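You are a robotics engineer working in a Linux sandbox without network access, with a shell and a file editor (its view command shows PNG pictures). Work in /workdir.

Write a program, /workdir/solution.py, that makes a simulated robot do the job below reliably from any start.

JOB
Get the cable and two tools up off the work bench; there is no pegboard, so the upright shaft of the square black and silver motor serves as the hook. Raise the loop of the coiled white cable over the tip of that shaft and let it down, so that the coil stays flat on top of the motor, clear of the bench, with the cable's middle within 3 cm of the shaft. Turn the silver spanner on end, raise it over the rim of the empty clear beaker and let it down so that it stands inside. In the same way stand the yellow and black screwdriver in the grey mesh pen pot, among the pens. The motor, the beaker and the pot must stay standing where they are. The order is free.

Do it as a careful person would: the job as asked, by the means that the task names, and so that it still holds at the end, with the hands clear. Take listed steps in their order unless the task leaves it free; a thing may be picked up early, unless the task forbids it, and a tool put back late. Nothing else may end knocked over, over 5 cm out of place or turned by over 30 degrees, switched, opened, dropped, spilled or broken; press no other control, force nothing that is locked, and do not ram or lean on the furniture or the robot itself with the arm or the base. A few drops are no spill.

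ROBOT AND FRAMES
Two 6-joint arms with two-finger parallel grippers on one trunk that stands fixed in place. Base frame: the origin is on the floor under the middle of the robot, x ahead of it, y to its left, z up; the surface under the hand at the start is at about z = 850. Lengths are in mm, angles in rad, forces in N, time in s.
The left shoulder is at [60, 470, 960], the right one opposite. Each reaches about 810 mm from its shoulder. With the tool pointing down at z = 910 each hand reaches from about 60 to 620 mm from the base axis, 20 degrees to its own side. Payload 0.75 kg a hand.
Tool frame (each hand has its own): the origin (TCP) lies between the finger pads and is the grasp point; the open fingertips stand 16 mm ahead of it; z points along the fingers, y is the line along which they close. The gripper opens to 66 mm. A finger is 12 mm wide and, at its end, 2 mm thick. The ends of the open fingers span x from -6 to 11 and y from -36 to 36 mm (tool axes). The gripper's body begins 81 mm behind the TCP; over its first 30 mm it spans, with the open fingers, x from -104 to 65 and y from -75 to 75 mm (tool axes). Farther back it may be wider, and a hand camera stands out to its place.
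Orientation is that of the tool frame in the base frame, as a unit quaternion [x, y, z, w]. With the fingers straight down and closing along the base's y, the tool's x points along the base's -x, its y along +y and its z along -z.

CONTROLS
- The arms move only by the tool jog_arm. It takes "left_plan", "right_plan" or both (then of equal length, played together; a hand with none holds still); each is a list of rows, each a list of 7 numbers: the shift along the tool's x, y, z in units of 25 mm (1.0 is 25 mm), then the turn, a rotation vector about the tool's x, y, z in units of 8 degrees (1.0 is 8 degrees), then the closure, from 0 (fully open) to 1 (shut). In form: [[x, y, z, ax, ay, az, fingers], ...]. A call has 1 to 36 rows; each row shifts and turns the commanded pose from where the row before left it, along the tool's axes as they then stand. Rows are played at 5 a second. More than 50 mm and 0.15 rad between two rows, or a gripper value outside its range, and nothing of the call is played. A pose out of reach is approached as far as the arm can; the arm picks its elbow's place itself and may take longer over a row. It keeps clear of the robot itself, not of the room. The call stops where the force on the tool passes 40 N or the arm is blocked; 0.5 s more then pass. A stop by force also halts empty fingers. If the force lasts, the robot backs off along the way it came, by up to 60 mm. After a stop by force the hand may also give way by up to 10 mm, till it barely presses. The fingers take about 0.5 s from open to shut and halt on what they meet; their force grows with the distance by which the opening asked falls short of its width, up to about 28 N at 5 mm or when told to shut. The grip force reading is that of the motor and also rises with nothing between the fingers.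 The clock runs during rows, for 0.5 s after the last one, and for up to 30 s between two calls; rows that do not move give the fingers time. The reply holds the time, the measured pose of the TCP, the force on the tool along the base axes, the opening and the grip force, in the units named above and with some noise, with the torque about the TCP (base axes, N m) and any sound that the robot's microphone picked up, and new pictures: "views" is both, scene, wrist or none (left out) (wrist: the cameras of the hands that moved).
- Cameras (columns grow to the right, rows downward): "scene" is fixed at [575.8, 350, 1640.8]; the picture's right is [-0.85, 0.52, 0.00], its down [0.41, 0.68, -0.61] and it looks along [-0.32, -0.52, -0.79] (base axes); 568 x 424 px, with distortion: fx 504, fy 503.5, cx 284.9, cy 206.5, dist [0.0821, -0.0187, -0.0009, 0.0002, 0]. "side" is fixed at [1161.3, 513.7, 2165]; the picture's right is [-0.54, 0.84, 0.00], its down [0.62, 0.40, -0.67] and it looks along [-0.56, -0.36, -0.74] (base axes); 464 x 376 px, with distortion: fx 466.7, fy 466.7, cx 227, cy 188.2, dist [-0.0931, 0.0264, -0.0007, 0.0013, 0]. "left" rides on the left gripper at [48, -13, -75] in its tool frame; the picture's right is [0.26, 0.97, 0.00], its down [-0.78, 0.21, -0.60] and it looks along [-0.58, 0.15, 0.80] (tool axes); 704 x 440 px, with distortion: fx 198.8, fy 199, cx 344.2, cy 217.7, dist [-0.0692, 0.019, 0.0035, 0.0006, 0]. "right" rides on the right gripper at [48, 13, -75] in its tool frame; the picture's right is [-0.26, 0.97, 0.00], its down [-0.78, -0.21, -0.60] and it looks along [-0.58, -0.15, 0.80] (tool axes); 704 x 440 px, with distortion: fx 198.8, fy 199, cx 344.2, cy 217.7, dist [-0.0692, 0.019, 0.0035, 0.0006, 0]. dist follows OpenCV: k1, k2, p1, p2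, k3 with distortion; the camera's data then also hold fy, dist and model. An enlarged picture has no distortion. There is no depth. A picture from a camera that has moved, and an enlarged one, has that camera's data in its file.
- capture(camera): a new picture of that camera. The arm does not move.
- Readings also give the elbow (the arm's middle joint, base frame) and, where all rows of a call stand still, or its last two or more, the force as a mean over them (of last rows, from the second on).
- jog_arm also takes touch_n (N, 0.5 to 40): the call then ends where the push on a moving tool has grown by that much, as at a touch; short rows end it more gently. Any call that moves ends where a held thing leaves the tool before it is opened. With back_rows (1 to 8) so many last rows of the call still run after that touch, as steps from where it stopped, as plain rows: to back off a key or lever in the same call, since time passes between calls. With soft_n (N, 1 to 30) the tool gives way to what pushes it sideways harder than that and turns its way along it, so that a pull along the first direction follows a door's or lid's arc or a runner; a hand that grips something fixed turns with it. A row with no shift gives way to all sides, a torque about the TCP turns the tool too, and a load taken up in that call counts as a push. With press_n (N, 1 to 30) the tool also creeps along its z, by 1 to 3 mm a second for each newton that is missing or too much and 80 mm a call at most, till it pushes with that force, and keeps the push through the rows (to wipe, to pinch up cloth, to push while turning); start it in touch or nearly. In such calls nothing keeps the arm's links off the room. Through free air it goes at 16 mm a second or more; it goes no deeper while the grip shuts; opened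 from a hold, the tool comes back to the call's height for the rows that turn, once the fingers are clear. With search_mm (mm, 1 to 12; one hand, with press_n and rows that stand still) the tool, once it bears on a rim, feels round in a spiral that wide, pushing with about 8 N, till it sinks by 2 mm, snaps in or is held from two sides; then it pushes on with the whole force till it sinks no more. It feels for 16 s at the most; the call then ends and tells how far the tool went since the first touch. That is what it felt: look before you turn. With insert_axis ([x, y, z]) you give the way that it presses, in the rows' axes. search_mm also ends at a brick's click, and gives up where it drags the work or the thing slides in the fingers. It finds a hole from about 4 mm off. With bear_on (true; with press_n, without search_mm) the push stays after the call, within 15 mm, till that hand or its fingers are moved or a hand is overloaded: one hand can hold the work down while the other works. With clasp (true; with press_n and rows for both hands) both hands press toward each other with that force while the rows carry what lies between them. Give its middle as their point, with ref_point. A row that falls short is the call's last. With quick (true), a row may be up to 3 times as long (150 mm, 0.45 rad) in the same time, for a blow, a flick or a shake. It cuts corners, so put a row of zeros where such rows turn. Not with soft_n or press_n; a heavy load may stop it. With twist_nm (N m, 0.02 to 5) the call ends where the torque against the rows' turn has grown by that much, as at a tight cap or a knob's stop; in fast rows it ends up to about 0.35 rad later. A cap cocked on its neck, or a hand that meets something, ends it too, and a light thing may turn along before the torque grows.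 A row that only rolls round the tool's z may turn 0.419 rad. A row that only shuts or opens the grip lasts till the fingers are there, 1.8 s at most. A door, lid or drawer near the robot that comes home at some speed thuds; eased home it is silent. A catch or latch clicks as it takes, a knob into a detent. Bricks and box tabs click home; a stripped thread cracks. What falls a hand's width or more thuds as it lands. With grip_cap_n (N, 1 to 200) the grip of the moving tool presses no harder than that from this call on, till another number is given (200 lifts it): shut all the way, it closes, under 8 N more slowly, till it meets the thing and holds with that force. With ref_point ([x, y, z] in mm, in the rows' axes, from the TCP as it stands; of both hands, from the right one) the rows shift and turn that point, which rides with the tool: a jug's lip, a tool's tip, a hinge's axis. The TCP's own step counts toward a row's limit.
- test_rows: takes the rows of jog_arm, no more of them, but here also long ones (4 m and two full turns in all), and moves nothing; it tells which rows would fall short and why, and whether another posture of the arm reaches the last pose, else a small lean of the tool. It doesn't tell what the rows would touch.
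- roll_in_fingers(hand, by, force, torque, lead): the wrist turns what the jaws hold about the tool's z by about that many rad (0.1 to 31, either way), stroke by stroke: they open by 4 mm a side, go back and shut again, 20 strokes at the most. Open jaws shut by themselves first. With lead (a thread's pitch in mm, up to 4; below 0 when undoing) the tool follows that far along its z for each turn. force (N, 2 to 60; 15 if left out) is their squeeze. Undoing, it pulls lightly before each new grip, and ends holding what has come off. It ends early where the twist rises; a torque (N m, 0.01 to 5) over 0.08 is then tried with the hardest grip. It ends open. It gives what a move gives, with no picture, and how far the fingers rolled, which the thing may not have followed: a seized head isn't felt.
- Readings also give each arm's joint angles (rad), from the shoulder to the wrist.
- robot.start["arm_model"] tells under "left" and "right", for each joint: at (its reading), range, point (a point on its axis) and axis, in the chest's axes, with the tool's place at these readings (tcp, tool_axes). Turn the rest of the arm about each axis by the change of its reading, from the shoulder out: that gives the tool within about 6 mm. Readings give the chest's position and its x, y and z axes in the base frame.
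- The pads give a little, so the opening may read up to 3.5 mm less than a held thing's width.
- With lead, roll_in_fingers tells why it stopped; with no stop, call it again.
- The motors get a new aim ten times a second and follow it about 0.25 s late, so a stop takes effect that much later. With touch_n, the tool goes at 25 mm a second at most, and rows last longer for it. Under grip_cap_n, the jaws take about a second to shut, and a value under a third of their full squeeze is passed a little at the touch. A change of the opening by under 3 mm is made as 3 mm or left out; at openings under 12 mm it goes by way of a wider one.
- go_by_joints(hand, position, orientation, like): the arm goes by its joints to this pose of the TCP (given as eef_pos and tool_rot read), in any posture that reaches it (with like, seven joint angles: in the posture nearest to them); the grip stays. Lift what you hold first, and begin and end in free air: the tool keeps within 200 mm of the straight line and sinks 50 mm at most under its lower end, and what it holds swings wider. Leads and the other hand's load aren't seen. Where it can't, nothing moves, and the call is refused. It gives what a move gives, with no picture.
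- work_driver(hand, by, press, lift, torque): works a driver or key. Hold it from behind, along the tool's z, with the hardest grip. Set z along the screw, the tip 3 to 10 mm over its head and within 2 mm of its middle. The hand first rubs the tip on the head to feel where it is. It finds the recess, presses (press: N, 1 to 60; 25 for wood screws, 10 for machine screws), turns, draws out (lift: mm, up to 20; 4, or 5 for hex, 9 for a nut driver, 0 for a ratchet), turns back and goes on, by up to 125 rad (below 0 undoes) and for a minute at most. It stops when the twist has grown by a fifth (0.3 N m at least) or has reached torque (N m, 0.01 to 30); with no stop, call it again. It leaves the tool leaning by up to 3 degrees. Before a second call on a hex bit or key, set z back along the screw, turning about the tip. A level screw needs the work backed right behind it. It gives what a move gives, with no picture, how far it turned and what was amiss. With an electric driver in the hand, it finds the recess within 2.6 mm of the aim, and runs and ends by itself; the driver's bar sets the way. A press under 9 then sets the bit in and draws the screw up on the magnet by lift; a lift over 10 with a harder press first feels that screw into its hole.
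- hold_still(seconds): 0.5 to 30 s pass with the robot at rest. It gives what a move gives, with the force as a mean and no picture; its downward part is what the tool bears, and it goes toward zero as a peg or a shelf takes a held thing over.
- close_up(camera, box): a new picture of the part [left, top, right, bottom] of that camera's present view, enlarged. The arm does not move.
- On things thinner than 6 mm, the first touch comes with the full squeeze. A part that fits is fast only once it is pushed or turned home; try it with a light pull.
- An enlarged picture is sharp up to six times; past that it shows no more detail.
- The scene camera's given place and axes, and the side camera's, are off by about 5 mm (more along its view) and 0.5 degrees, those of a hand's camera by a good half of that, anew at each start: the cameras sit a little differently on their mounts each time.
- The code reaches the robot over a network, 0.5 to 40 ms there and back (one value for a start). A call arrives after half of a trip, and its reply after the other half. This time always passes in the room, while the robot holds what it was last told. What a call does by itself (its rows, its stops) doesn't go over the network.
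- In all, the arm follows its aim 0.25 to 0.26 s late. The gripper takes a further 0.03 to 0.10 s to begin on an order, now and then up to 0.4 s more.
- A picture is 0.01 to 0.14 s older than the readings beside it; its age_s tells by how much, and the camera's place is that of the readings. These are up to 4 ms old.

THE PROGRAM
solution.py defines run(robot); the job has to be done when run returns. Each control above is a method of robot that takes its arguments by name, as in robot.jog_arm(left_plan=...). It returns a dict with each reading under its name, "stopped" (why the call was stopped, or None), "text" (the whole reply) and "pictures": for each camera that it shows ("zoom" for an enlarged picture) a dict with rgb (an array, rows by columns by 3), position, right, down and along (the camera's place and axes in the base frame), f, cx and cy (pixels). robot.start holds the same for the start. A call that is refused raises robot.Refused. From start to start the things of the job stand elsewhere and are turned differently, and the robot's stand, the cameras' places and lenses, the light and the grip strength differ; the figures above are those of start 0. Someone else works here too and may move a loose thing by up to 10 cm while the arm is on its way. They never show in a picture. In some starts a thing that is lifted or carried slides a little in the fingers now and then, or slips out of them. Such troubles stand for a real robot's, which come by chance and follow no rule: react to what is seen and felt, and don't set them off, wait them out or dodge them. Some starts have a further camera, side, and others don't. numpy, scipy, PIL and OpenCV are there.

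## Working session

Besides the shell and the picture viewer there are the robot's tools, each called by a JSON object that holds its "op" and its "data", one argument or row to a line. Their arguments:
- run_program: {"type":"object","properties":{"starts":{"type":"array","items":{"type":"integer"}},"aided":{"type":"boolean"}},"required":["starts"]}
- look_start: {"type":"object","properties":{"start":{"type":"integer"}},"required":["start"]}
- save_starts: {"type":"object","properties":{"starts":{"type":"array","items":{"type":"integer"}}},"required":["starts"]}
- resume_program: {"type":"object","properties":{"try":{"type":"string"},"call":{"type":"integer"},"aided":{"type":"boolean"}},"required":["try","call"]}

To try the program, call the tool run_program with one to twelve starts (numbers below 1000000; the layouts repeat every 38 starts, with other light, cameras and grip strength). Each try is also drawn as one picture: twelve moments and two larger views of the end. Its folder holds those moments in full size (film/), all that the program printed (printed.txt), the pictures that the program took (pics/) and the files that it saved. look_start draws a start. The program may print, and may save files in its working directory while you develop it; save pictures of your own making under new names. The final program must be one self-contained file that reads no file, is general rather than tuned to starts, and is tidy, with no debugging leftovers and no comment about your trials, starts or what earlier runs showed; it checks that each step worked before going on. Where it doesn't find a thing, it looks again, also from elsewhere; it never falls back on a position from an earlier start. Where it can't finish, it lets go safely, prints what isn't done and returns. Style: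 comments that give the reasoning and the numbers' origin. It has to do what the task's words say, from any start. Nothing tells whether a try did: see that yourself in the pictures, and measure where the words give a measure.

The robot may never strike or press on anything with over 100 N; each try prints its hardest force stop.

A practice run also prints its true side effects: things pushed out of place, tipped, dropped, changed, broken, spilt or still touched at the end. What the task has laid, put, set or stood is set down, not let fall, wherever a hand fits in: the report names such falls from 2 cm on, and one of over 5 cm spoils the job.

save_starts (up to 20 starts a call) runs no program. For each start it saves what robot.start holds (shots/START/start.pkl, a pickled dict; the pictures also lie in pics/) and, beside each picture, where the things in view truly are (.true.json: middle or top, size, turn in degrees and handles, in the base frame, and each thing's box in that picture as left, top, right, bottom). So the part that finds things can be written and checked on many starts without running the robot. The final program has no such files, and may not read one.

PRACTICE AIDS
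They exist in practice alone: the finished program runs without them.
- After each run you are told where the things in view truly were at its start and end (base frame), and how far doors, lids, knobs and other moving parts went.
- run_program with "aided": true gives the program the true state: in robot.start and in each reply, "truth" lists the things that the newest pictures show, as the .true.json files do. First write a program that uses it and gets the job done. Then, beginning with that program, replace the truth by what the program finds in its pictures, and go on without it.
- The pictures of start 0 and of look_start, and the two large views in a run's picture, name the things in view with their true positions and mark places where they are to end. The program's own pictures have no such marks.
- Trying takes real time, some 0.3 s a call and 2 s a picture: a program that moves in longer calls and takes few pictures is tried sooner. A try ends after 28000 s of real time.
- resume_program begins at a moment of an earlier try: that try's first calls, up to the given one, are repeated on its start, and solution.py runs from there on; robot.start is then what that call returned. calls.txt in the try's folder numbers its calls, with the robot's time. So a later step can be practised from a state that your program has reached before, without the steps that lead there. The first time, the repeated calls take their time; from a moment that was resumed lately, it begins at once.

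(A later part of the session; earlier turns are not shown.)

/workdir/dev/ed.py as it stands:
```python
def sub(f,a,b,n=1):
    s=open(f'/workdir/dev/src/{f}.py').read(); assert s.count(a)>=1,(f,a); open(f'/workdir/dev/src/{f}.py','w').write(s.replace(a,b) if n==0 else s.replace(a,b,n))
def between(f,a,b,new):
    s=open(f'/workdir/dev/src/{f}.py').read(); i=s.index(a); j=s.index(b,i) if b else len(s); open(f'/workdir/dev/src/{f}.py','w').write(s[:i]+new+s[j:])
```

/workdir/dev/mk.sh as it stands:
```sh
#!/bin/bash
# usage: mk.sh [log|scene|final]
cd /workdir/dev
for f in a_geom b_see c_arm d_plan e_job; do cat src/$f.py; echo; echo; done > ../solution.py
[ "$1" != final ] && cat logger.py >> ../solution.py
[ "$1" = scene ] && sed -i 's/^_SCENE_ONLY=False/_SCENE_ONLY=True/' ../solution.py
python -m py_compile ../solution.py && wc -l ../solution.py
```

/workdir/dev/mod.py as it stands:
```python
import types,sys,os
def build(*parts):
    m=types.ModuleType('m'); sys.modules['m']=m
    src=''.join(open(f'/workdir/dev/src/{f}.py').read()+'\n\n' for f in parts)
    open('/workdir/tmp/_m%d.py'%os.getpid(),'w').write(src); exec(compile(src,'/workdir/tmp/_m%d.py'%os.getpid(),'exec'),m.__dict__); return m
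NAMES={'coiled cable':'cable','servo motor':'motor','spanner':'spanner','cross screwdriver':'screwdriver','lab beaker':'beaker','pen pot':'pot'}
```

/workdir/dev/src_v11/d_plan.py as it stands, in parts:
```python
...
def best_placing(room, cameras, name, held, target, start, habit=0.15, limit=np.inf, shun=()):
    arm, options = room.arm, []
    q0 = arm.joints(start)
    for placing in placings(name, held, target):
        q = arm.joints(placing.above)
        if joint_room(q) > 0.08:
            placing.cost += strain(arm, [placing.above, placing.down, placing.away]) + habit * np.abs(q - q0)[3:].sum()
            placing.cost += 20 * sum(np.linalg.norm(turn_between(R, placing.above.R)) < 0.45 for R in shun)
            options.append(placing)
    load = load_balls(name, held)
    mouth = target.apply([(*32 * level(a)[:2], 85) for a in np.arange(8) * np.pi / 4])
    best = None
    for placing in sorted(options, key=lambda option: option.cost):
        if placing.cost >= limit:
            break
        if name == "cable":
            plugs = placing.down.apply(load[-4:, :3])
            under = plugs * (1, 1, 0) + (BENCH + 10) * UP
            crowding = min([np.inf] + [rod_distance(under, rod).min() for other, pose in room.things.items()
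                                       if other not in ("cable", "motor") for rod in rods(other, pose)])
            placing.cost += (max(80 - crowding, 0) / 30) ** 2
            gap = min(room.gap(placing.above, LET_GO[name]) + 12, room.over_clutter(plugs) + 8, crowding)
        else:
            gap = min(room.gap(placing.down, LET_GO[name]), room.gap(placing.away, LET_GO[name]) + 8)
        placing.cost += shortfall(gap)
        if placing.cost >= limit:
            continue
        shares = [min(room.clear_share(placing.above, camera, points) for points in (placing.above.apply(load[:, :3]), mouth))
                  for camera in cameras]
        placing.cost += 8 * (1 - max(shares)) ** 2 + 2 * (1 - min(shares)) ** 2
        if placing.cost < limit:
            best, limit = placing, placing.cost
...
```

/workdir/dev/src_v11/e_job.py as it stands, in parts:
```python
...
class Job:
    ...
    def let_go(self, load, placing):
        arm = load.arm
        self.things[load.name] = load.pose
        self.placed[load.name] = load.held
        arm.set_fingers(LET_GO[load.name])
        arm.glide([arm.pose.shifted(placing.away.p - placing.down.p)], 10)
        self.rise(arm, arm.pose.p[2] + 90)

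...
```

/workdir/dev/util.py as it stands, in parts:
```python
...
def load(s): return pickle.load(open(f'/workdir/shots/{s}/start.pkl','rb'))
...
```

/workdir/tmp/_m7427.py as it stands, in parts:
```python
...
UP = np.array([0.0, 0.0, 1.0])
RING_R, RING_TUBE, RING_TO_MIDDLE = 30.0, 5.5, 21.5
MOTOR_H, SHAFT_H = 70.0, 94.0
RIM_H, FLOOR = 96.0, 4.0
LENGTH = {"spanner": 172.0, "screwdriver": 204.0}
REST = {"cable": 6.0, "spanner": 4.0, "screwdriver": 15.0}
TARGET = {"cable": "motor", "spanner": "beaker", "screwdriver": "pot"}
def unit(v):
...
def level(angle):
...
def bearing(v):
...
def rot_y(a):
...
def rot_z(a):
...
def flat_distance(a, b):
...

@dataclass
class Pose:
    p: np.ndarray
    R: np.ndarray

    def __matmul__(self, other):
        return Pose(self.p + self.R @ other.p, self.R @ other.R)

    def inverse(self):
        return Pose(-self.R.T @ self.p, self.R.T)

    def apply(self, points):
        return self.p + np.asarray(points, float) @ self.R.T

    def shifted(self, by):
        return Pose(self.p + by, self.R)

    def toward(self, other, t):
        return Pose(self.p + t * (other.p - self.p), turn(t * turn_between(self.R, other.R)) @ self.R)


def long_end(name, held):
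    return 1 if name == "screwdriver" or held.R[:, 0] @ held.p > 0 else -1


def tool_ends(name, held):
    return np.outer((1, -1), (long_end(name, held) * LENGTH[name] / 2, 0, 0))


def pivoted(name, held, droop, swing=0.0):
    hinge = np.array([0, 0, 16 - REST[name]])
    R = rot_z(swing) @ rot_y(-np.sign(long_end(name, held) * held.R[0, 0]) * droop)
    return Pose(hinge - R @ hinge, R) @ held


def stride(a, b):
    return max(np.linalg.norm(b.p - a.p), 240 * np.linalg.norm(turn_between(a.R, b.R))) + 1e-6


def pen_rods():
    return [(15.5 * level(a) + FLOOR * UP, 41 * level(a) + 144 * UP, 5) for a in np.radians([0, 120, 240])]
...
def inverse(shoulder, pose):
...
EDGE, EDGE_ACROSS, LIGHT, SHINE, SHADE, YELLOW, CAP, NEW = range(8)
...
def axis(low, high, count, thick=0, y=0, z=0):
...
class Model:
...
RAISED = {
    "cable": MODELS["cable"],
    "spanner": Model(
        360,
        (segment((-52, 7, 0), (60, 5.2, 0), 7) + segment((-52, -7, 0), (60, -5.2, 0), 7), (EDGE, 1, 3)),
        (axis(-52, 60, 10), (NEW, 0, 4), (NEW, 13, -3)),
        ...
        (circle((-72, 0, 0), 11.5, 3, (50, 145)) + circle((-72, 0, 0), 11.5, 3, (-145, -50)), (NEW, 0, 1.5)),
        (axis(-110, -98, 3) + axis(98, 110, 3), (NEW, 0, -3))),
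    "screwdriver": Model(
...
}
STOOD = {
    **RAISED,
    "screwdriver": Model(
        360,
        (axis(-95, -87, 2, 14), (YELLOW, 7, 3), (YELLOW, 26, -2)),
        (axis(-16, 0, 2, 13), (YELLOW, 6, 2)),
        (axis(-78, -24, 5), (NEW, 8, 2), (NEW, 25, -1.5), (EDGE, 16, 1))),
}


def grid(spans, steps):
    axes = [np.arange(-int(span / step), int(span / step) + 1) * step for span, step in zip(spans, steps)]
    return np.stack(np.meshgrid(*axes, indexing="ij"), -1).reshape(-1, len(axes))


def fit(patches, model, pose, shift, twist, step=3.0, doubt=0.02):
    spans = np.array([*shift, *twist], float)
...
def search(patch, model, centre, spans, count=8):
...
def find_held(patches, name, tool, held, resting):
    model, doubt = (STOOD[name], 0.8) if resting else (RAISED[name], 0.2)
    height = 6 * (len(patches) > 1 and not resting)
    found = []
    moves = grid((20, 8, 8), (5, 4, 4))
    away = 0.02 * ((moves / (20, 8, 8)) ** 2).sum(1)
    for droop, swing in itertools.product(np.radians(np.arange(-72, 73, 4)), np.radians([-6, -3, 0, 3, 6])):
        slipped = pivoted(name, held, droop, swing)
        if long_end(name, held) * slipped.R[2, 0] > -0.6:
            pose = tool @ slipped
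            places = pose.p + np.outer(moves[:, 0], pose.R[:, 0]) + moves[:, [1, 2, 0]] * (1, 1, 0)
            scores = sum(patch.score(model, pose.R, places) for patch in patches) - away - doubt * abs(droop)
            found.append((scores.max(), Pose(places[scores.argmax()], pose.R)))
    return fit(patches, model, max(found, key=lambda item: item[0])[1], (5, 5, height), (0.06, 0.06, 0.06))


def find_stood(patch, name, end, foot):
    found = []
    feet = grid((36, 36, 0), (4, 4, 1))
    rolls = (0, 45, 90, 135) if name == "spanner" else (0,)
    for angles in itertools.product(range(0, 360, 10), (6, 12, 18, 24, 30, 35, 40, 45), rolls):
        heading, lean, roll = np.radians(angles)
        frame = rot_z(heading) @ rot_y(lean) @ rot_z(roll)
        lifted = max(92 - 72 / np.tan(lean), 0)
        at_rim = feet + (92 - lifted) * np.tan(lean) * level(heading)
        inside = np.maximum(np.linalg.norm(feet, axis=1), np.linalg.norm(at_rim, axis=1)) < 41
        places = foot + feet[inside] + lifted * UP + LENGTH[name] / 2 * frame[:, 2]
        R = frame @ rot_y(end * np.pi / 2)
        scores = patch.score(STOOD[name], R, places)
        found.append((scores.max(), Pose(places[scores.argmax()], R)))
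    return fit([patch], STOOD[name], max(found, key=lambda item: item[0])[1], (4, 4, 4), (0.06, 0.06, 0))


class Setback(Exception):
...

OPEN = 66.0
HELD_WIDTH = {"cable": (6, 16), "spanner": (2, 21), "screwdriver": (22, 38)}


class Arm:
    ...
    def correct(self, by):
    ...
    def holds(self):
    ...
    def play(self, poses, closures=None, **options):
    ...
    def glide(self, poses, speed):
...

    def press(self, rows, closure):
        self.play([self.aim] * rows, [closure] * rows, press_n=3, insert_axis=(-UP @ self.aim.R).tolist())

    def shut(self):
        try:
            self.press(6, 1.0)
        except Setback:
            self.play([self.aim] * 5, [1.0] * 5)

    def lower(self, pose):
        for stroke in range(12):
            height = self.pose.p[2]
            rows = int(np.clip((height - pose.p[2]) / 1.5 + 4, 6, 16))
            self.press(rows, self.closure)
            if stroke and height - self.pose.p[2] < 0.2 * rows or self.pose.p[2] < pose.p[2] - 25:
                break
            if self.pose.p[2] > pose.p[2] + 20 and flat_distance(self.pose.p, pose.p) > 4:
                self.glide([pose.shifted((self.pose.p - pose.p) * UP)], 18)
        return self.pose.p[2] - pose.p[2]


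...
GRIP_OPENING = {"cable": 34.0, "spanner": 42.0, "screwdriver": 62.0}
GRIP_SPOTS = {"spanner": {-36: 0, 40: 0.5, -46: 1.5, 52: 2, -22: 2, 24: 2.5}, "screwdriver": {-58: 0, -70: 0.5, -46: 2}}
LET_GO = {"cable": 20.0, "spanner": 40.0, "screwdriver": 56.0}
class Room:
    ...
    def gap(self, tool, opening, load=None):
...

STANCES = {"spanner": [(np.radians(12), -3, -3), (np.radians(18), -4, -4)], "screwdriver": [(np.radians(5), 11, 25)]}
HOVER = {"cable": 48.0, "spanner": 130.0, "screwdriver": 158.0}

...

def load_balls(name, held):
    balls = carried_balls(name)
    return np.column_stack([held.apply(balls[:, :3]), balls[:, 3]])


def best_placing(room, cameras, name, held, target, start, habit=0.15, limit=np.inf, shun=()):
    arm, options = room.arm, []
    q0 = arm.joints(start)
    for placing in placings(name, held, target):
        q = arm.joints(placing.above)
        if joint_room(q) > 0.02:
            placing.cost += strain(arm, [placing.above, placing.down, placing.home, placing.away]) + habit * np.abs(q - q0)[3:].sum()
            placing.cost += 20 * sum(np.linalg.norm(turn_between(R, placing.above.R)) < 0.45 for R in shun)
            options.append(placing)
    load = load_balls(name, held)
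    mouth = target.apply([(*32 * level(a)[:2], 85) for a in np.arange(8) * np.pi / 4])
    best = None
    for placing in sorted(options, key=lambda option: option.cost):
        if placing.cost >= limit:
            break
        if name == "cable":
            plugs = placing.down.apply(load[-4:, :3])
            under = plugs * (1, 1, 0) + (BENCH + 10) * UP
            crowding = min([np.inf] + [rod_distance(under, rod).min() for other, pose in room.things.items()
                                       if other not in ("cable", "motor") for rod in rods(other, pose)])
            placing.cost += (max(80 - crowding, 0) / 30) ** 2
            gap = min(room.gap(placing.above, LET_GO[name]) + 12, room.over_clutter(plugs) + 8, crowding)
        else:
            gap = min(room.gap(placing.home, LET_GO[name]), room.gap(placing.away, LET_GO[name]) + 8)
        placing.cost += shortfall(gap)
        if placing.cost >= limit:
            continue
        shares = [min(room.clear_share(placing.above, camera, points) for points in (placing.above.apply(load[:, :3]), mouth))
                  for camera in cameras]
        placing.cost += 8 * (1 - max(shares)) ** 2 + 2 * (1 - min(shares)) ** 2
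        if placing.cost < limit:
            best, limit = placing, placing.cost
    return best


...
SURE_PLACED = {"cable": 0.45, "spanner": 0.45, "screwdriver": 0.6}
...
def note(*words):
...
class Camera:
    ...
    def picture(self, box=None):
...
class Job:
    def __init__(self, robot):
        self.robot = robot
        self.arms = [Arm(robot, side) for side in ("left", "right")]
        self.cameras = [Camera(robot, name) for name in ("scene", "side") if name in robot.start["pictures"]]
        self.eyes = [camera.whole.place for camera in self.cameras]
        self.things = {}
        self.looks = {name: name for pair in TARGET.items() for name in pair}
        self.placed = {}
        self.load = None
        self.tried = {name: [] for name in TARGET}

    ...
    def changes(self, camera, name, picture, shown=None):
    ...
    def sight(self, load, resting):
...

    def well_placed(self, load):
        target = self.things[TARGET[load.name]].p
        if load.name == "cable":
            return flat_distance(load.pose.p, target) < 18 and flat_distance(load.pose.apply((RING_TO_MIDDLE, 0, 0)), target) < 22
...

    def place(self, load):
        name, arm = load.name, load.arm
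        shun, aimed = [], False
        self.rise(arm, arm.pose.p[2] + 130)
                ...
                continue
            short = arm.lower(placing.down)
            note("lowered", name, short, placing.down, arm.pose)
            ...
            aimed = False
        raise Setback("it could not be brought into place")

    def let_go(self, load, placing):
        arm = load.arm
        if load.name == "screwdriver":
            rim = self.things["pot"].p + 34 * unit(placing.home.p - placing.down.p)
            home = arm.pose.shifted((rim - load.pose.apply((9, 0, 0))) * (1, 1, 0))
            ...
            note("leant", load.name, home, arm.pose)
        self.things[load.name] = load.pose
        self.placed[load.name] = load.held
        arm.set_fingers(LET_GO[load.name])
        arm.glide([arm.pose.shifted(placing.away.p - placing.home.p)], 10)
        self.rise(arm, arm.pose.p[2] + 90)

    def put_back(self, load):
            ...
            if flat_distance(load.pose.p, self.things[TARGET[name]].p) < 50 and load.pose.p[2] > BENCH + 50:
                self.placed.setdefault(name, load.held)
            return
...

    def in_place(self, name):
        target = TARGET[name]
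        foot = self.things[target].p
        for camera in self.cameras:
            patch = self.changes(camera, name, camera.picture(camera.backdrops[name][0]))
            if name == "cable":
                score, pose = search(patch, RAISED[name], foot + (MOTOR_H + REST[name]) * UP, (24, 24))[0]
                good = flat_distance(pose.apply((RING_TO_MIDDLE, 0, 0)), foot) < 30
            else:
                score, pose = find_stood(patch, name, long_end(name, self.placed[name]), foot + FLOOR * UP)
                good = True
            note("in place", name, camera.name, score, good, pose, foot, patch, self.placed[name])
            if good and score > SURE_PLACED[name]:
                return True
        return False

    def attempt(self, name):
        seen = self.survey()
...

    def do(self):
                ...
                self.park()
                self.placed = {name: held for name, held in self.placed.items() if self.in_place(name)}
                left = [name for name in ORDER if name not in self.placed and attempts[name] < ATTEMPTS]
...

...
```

View /workdir/runs/014_start7/film.png

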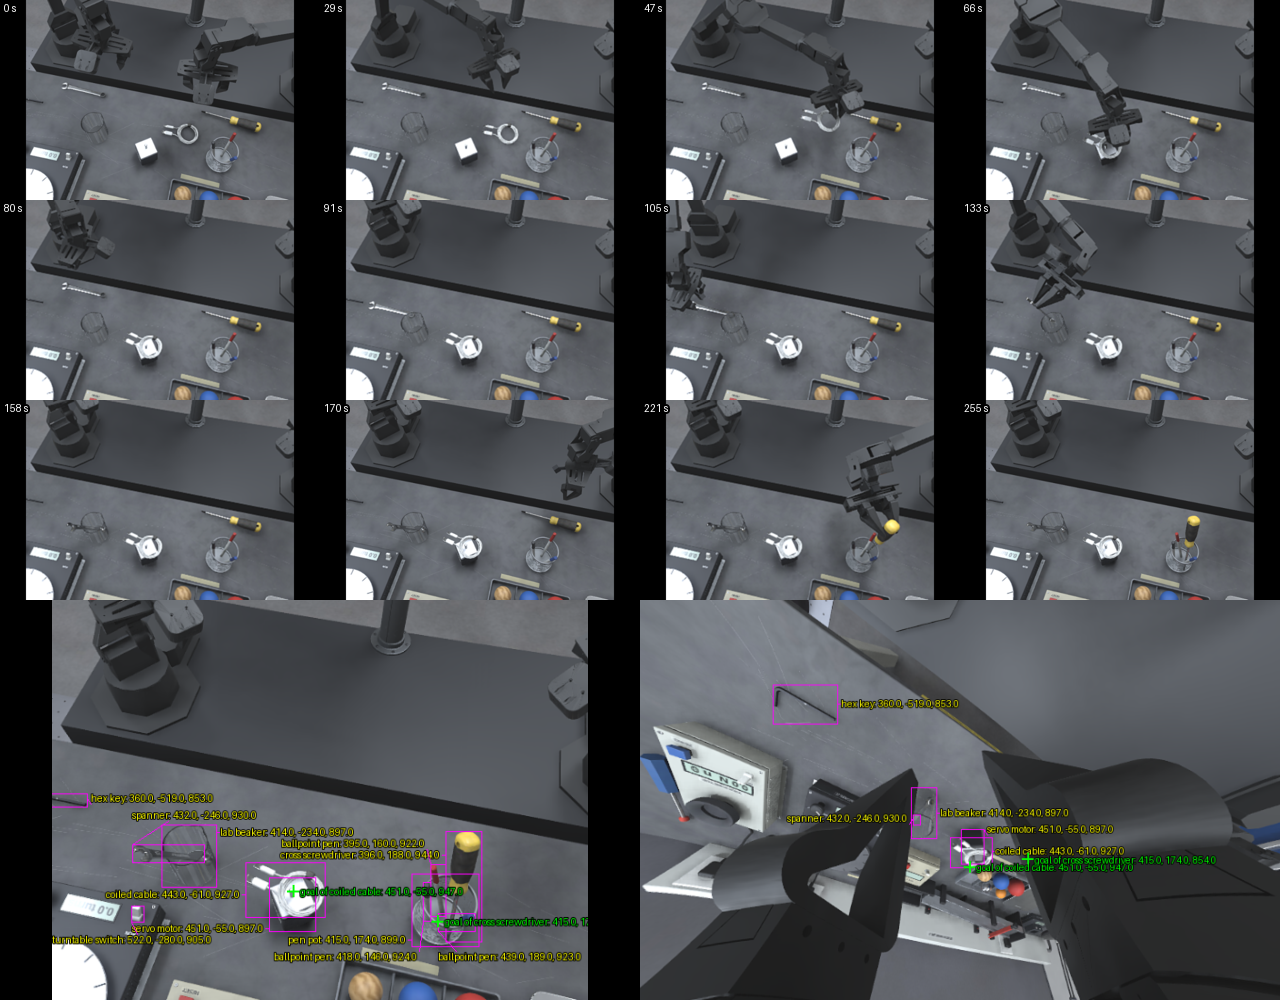

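```bash
cd /workdir/dev; cp -r src src_v15; python - <<'E'
from ed import *
between('d_plan','STANCES = {','HOVER = {','')
sub('d_plan','{-58: 0, -70: 0.5, -46: 2}','{-70: 0, -58: 0.5, -46: 2}')
between('d_plan','@dataclass\nclass Placing','def load_balls','''@dataclass
class Placing:
    cost: float
    above: Pose
    down: Pose
    away: Pose

    @property
    def slope(self):
        step = self.above.p - self.down.p
        return step / step[2]


def stances(name, heading, target):
    if name == "spanner":
        for cost, lean in ((0, 12), (0.5, 18)):
            yield cost, heading, np.radians(lean), -3 * level(heading), UP
        return
    for pen, side in itertools.product((0, 120, 240), (1, -1)):
        toward = bearing(target.R[:, 0]) + np.radians(pen + 35 * side)
        foot = -27 * level(toward) + 9 * side * level(toward + np.pi / 2)
        yield 3 * (1 - np.cos(toward - heading)), toward, np.radians(20), foot, UP + 0.2 * level(toward)


def placings(name, held, target):
    headings = np.radians(np.arange(0, 360, 15))
    if name == "cable":
        for yaw in headings:
            flat = rot_z(yaw) @ (np.eye(3) if held.R[2, 2] < 0 else np.diag([1.0, -1, -1]))
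            off_finger = unit((flat @ held.R.T @ held.p) * (1, 1, 0))
            ring = Pose(target.p + (MOTOR_H + REST[name]) * UP - 8 * level(yaw) - 2 * off_finger, flat)
            down = ring @ held.inverse()
            yield Placing(0, down.shifted(HOVER[name] * UP), down, down.shifted(40 * UP))
        return
    tip, top = held.apply(tool_ends(name, held))
    along = unit(tip - top)
    across = unit(np.cross((0, 0, 1), along))
    frame = np.stack([along, across, np.cross(along, across)])
    for heading in headings:
        for cost, toward, lean, foot, slope in stances(name, heading, target):
            way = -np.cos(lean) * UP - np.sin(lean) * level(toward)
            side = unit(np.cross(level(heading), way))
            R = np.stack([way, side, np.cross(way, side)], 1) @ frame
            down = Pose(target.p + FLOOR * UP + foot - R @ tip, R)
            yield Placing(cost, down.shifted(HOVER[name] * slope), down, down.shifted(-40 * R[:, 2] + 10 * UP))


''')
sub('d_plan','placing.down, placing.home, placing.away','placing.down, placing.away')
sub('d_plan','room.gap(placing.home,','room.gap(placing.down,')
sub('d_plan','''        placing.cost += 8 * (1 - max(shares)) ** 2 + 2 * (1 - min(shares)) ** 2
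''','''        placing.cost += 8 * (1 - max(shares)) ** 2 + 2 * (1 - min(shares)) ** 2
        if name in LENGTH:
            sideways = np.abs(unit(np.array(cameras) - placing.above.p) @ placing.above.R[:, 1])
            placing.cost += 10 * max(0.3 - (shares * sideways).max(), 0)
''')
between('c_arm','    def press(','    def shut(','''    def press(self, rows, closure, slope=UP):
        self.play([self.aim] * rows, [closure] * rows, press_n=3, insert_axis=(-unit(slope) @ self.aim.R).tolist())

''')
between('c_arm','    def lower(',None,'''    def lower(self, pose, slope=UP):
        for stroke in range(12):
            height = self.pose.p[2]
            rows = int(np.clip((height - pose.p[2]) / 1.5 + 4, 6, 16))
            self.press(rows, self.closure, slope)
            short = self.pose.p[2] - pose.p[2]
            if stroke and height - self.pose.p[2] < 0.2 * rows or short < -OVERSHOOT:
                break
            on_line = pose.shifted(short * slope)
            if short > 20 and flat_distance(self.pose.p, on_line.p) > 4:
                self.glide([on_line], 18)
        return short
''')
sub('c_arm','OPEN = 66.0\n','OPEN = 66.0\nOVERSHOOT = 28.0\n')
between('e_job','    def well_placed','    def place(','''    def well_placed(self, load, placing):
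        target = self.things[TARGET[load.name]].p
        if load.name == "cable":
            return flat_distance(load.pose.p, target) < 18 and flat_distance(load.pose.apply((RING_TO_MIDDLE, 0, 0)), target) < 22
        tip, top = load.pose.apply(tool_ends(load.name, load.held))
        behind = (target - tip) @ unit((top - tip) * (1, 1, 0))
        return flat_distance(tip + (RIM_H - FLOOR) * placing.slope, target) < 28 and (load.name == "spanner" or behind > 14)

''')
between('e_job','            short = arm.lower(placing.down)','        raise Setback("it could not','''            short = arm.lower(placing.down, placing.slope)
            note("lowered", name, short, placing.down, arm.pose)
            if short < (16 if name == "cable" else 30):
                arm.correct(-short * load.ray)
                self.sight(load, True)
                if arm.holds() and short > -OVERSHOOT and self.well_placed(load, placing):
                    return self.let_go(load, placing)
            elif name in LENGTH and abs(RIM_H - FLOOR - short) < 25:
                arm.correct((RIM_H - FLOOR - short) * load.ray)
            arm.glide([arm.pose.shifted(max(placing.above.p[2] - arm.pose.p[2], 20) * placing.slope)], 18)
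            aimed = False
''')
between('e_job','        if load.name == "screwdriver":\n            rim =','        self.things[load.name] = load.pose','')
sub('e_job','placing.away.p - placing.home.p','placing.away.p - placing.down.p')
sub('e_job','self.placed[load.name] = load.held','self.placed.add(load.name)')
sub('e_job','self.placed.setdefault(name, load.held)','self.placed.add(name)')
sub('e_job','self.placed = {}','self.placed = set()')
sub('e_job','self.placed = {name: held for name, held in self.placed.items() if self.in_place(name)}','self.placed = {name for name in sorted(self.placed) if self.in_place(name)}')
between('e_job','    def in_place','    def attempt','''    def in_place(self, name):
        target = TARGET[name]
        foot = self.things[target].p
        result = False
        for camera in self.cameras:
            patch = self.changes(camera, name, camera.picture(camera.backdrops[name][0]))
            if name == "cable":
                score, pose = search(patch, RAISED[name], foot + (MOTOR_H + REST[name]) * UP, (24, 24))[0]
                good = flat_distance(pose.apply((RING_TO_MIDDLE, 0, 0)), foot) < 30
            else:
                score, pose = find_stood([patch], name, foot + FLOOR * UP)
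                good = True
            note("in place", name, camera.name, score, good, pose, foot, patch)
            result |= good and score > SURE_PLACED[name]
        return result

''')
sub('b_see','(axis(-110, -98, 3) + axis(98, 110, 3), (NEW, 0, -3))),','(axis(-114, -98, 3) + axis(98, 114, 3), (NEW, 0, -2), (NEW, 8, -2))),')
between('b_see','STOOD = {','def grid','''STOOD = {
    "spanner": Model(
        360,
        (axis(-55, -25, 5), (NEW, 0, 4), (NEW, 15, -3), (EDGE, 5, 2)),
        (axis(-80, -62, 4), (NEW, 5, 4), (NEW, 22, -3)),
        (axis(-15, 60, 6), (NEW, 0, 2), (EDGE, 5, 1)),
        (axis(-114, -98, 3), (NEW, 0, -2))),
    "screwdriver": Model(
        360,
        (axis(-95, -87, 2, 14), (YELLOW, 7, 3), (YELLOW, 26, -2)),
        (axis(-16, 0, 2, 13), (YELLOW, 6, 2)),
        (axis(-78, -24, 5), (NEW, 8, 2), (NEW, 25, -1.5), (EDGE, 16, 1))),
}


''')
sub('b_see','model, doubt = (STOOD[name], 0.8) if resting else (RAISED[name], 0.2)','model = (STOOD if resting and name == "screwdriver" else RAISED)[name]\n    doubt = 0.8 if resting else 0.2')
between('b_see','def find_stood',None,'''def find_stood(patches, name, foot):
    found = []
    feet = grid((36, 36, 0), (4, 4, 1))
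    for heading, lean in np.radians(list(itertools.product(range(0, 360, 10), range(5, 46, 5)))):
        R = rot_z(heading) @ rot_y(lean + np.pi / 2)
        lifted = max(92 - 72 / np.tan(lean), 0)
        at_rim = feet + (92 - lifted) * np.tan(lean) * level(heading)
        inside = np.maximum(np.linalg.norm(feet, axis=1), np.linalg.norm(at_rim, axis=1)) < 41
        places = foot + feet[inside] + lifted * UP - LENGTH[name] / 2 * R[:, 0]
        scores = sum(patch.score(STOOD[name], R, places) for patch in patches)
        found.append((scores.max(), Pose(places[scores.argmax()], R)))
    return fit(patches, STOOD[name], max(found, key=lambda item: item[0])[1], (4, 4, 4), (0.06, 0.06, 0))
''')
E
cat only.sh plantest.py /tmp/pt.py ip.py; ./mk.sh log
```

```text
#!/bin/bash
# usage: only.sh '("screwdriver",)' [log|scene]
cd /workdir/dev; ./mk.sh ${2:-log}; sed -i "s/^ORDER = .*/ORDER = $1/" ../solution.py; grep -n '^ORDER' ../solution.py
import os; os.environ['OPENBLAS_NUM_THREADS']='1'
import time,sys,types,multiprocessing as mp
from util import *
from mod import *
build('a_geom','b_see','c_arm','d_plan','e_job'); from m import *
def lying(x,y,z,yaw): return Pose(np.array([x,y,z],float),rot_z(yaw))
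def things_of(T):
    th={}
    def P(n,z,off=0,dy=0):
        t=T[n]; y=np.radians(t['yaw']); return lying(t['centre'][0]+off*np.cos(y),t['centre'][1]+off*np.sin(y),z,y+dy)
    th['cable']=P('coiled cable',856,-21.5); th['motor']=P('servo motor',850); th['spanner']=P('spanner',854,0,np.pi); th['screwdriver']=P('cross screwdriver',865)
    if 'lab beaker' in T: th['beaker']=P('lab beaker',850,2)
    th['pot']=P('pen pot',850); pen=np.array(list(T['pens'])[0]); th['pot'].R=rot_z(bearing(pen-th['pot'].p))
    return th
View.share=lambda self,points:(cv2.remap(self.clear,self.project(points).astype(np.float32)[None],None,cv2.INTER_NEAREST)>0).mean()
ORD=[{'c':'cable','p':'spanner','s':'screwdriver'}[c] for c in sys.argv[3]]
def one(a):
    s,ncam=a
    S=load(s); J=Job(types.SimpleNamespace(start=S)); J.things=th=things_of(truth(s)); J.cameras=J.cameras[:ncam]
    eyes=[c.whole.place for c in J.cameras]; out=[]
    for a in J.arms:
        try: J.room(a).way(a.parked,OPEN)
        except Setback as e: out.append('PARK '+a.side)
        a.pose=a.aim=a.parked
    vis=[]
    for c in J.cameras:
        V=View(S['pictures'][c.name],[x for a in J.arms for x in a.solids()])
        vis+=['%s/%s %.1f'%(n,c.name,V.share(p.apply(MODELS[n].outline))) for n,p in th.items() if V.share(p.apply(MODELS[n].outline))<.9]
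    for n in ORD:
        if TARGET[n] not in th: continue
        t0=time.time(); st='grasp'
        try:
            arm,grip=best_grasp([J.room(a,n) for a in J.arms],eyes,n,th[n],th[TARGET[n]],[]); t1=time.time()-t0
            tool=th[n]@grip; held=in_hand(n,grip); room=J.room(arm,n); st='lookout'
            lk=lookout(arm,tool.R,th[n].p); st='way0'; J.room(arm).way(lk,GRIP_OPENING[n]); arm.pose=lk
            st='way1'; J.room(arm).way(raised(arm,tool.shifted(50*UP),70),GRIP_OPENING[n])
            arm.pose=top=raised(arm,tool,130); st='placing'
            pl=best_placing(room,eyes,n,held,th[TARGET[n]],arm.pose); st='way2'
            load_=load_balls(n,held); w=room.way(pl.above,20,load_,np.concatenate([load_balls(n,pivoted(n,held,d)) for d in ((0,.45,.9) if n in LENGTH else (0,))])); g=min(room.gap(p,20,load_) for p in w)
            tg=th[TARGET[n]]; sh=[]
            for pose in (pl.above,pl.home):
                arm.pose=pose; q=[]
                for c in J.cameras:
                    V=View(S['pictures'][c.name],[x for a in J.arms for x in a.solids()])
                    q.append((V.share((pose@held).apply(MODELS[n].outline)),V.share(tg.apply(MODELS[TARGET[n]].outline))))
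                sh.append('%d,%d'%tuple(9.9*np.array(max(q,key=min))))
            out.append('%s %s c%4.1f g%2d/%2d/%2d s%.2f'%(n[:2],arm.side[0],pl.cost,room.gap(tool,GRIP_OPENING[n]),g,room.gap(pl.home,LET_GO[n]),min(arm.slack(p) for p in (tool,pl.above,pl.home))))
            th[n]=pl.home@held; J.placed[n]=held; arm.pose=raised(arm,pl.away,90); st='park'; J.room(arm).way(arm.parked,LET_GO[n])
        except Setback as e: out.append('%s FAIL %s %s'%(n,st,e))
        for a in J.arms: a.pose=a.parked
    return '%2d '%s+' | '.join(out)+' '+' '.join(vis)
if __name__=='__main__':
    with mp.Pool(2) as p:
        for r in p.imap(one,[(s,int(sys.argv[1])) for s in eval(sys.argv[2])]): print(r,flush=True)
import re,sys,numpy as np
for f in sys.argv[1:]:
    t=open(f).read(); print(f,[l[:3]+x for l in t.split('\n') for x in re.findall(r'\w+ FAIL \w+|PARK \w+',l)])
    for n in('ca','sp','sc'):
        A=np.array([[float(v) for v in m] for m in re.findall(n+r' \w c *([\d.]+) g *(-?\d+)/ *(-?\d+)/ *(-?\d+) s([\d.]+)',t)])
        print('  ',n,'cost mean %.1f max %.1f'%(A[:,0].mean(),A[:,0].max()),'pick gap',np.sort(A[:,1])[:8],'way',np.sort(A[:,2])[:3],'down',np.sort(A[:,3])[:8],'slack',np.sort(A[:,4])[:4])
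from cases import *
ims=[];lab=[]
for r in runs(sys.argv[1]):
    seen=set()
    for c in notes(r,'in place'):
        w=c['w']
        if w[1]!=sys.argv[2] or w[2] in seen: continue
        seen.add(w[2]); P=Pa_(w[7]); s,pose=leaning(P,w[1],np.sign(tool_ends(w[1],P_(w[8]))[0,0]),w[6]+4*UP)
        im=overlay(P,STOOD[w[1]],pose,2,()); u,v=(2*pix(P,w[6]+100*UP)).astype(int); h=150
        ims.append(np.pad(im,((h,h),(h,h),(0,0)))[v:v+2*h,u:u+2*h]); lab.append('%s %s %.2f t%d'%(r[9:],w[2],s,c['T'][w[1]]['tilt']))
montage(ims,5,'../tmp/a.png',lab)
1337 ../solution.py
```

```bash
cd /workdir/dev; sed -i 's/pl\.home/pl.down/g; s/J.placed\[n\]=held/J.placed.add(n)/' plantest.py; time python plantest.py 2 'range(38)' cps > /tmp/f; python /tmp/pt.py /tmp/f; grep -o '^ *[0-9]*\|sc . c.*' /tmp/f | paste - - | cut -c1-50 | paste - - -
```

```text
/tmp/f []
   ca cost mean 1.1 max 2.9 pick gap [23. 23. 24. 24. 26. 26. 28. 28.] way [21. 26. 28.] down [0. 0. 0. 0. 0. 0. 0. 0.] slack [0.2  0.22 0.28 0.31]
   sp cost mean 1.3 max 3.5 pick gap [14. 15. 17. 17. 17. 17. 17. 17.] way [32. 32. 32.] down [14. 17. 17. 17. 17. 17. 21. 21.] slack [0.27 0.3  0.37 0.39]
   sc cost mean 3.0 max 7.1 pick gap [ 8. 12. 14. 15. 16. 17. 17. 17.] way [31. 31. 31.] down [14. 15. 15. 16. 18. 18. 18. 18.] slack [0.21 0.23 0.27 0.3 ]
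 0	sc l c 3.4 g28/31/19 s0.52 	 1	sc l c 2.4 g31/31/21 s0.59 	 2	sc l c 2.2 g17/31/22 s0.74 
 3	sc l c 3.1 g17/31/20 s0.38 	 4	sc l c 6.6 g16/31/15 s0.30 	 5	sc l c 2.7 g17/31/19 s0.33 
 6	sc l c 4.0 g17/31/18 s0.27 	 7	sc l c 2.0 g24/31/24 s0.41 	 8	sc l c 2.4 g17/31/23 s0.59 
 9	sc l c 1.9 g31/31/19 s0.34 	10	sc l c 3.3 g17/31/20 s0.44 	11	sc l c 3.5 g17/31/15 s0.40 
12	sc l c 2.5 g29/31/20 s0.47 spanner/side 0.3 bea	13	sc l c 2.9 g34/31/21 s0.49 	14	sc l c 2.7 g44/31/22 s0.51 
15	sc l c 4.1 g17/31/22 s0.21 	16	sc l c 1.8 g38/31/24 s0.60 	17	sc l c 3.1 g17/31/18 s0.60 
18	sc l c 4.1 g12/31/18 s0.31 motor/side 0.0 spann	19	sc l c 2.5 g29/31/25 s0.40 	20	sc l c 2.6 g41/31/23 s0.65 
21	sc l c 2.1 g14/31/26 s0.52 	22	sc l c 3.3 g17/31/16 s0.54 	23	sc l c 3.6 g17/31/18 s0.43 motor/side 0.5 spann
24	sc l c 4.1 g17/31/20 s0.57 	25	sc l c 7.1 g21/31/20 s0.23 	26	sc l c 2.2 g24/31/23 s0.61 
27	sc l c 1.9 g22/31/26 s0.41 	28	sc l c 2.7 g31/31/23 s0.35 	29	sc l c 2.6 g32/31/22 s0.45 
30	sc l c 2.5 g31/31/26 s0.46 	31	sc l c 2.1 g 8/31/22 s0.65 	32	sc l c 2.6 g17/31/20 s0.49 motor/side 0.7 beake
33	sc l c 2.3 g29/31/22 s0.71 motor/side 0.4	34	sc l c 5.4 g17/31/14 s0.34 	35	sc l c 2.7 g24/31/23 s0.67 
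36	sc l c 2.3 g21/31/22 s0.59 	37	sc l c 2.5 g15/31/23 s0.53 	
real	1m16.023s
user	2m29.140s
sys	0m0.126s
```

```bash
cd /workdir/dev; ./only.sh '("screwdriver",)' scene
```

```text
1337 ../solution.py
900:ORDER = ("screwdriver",)
```

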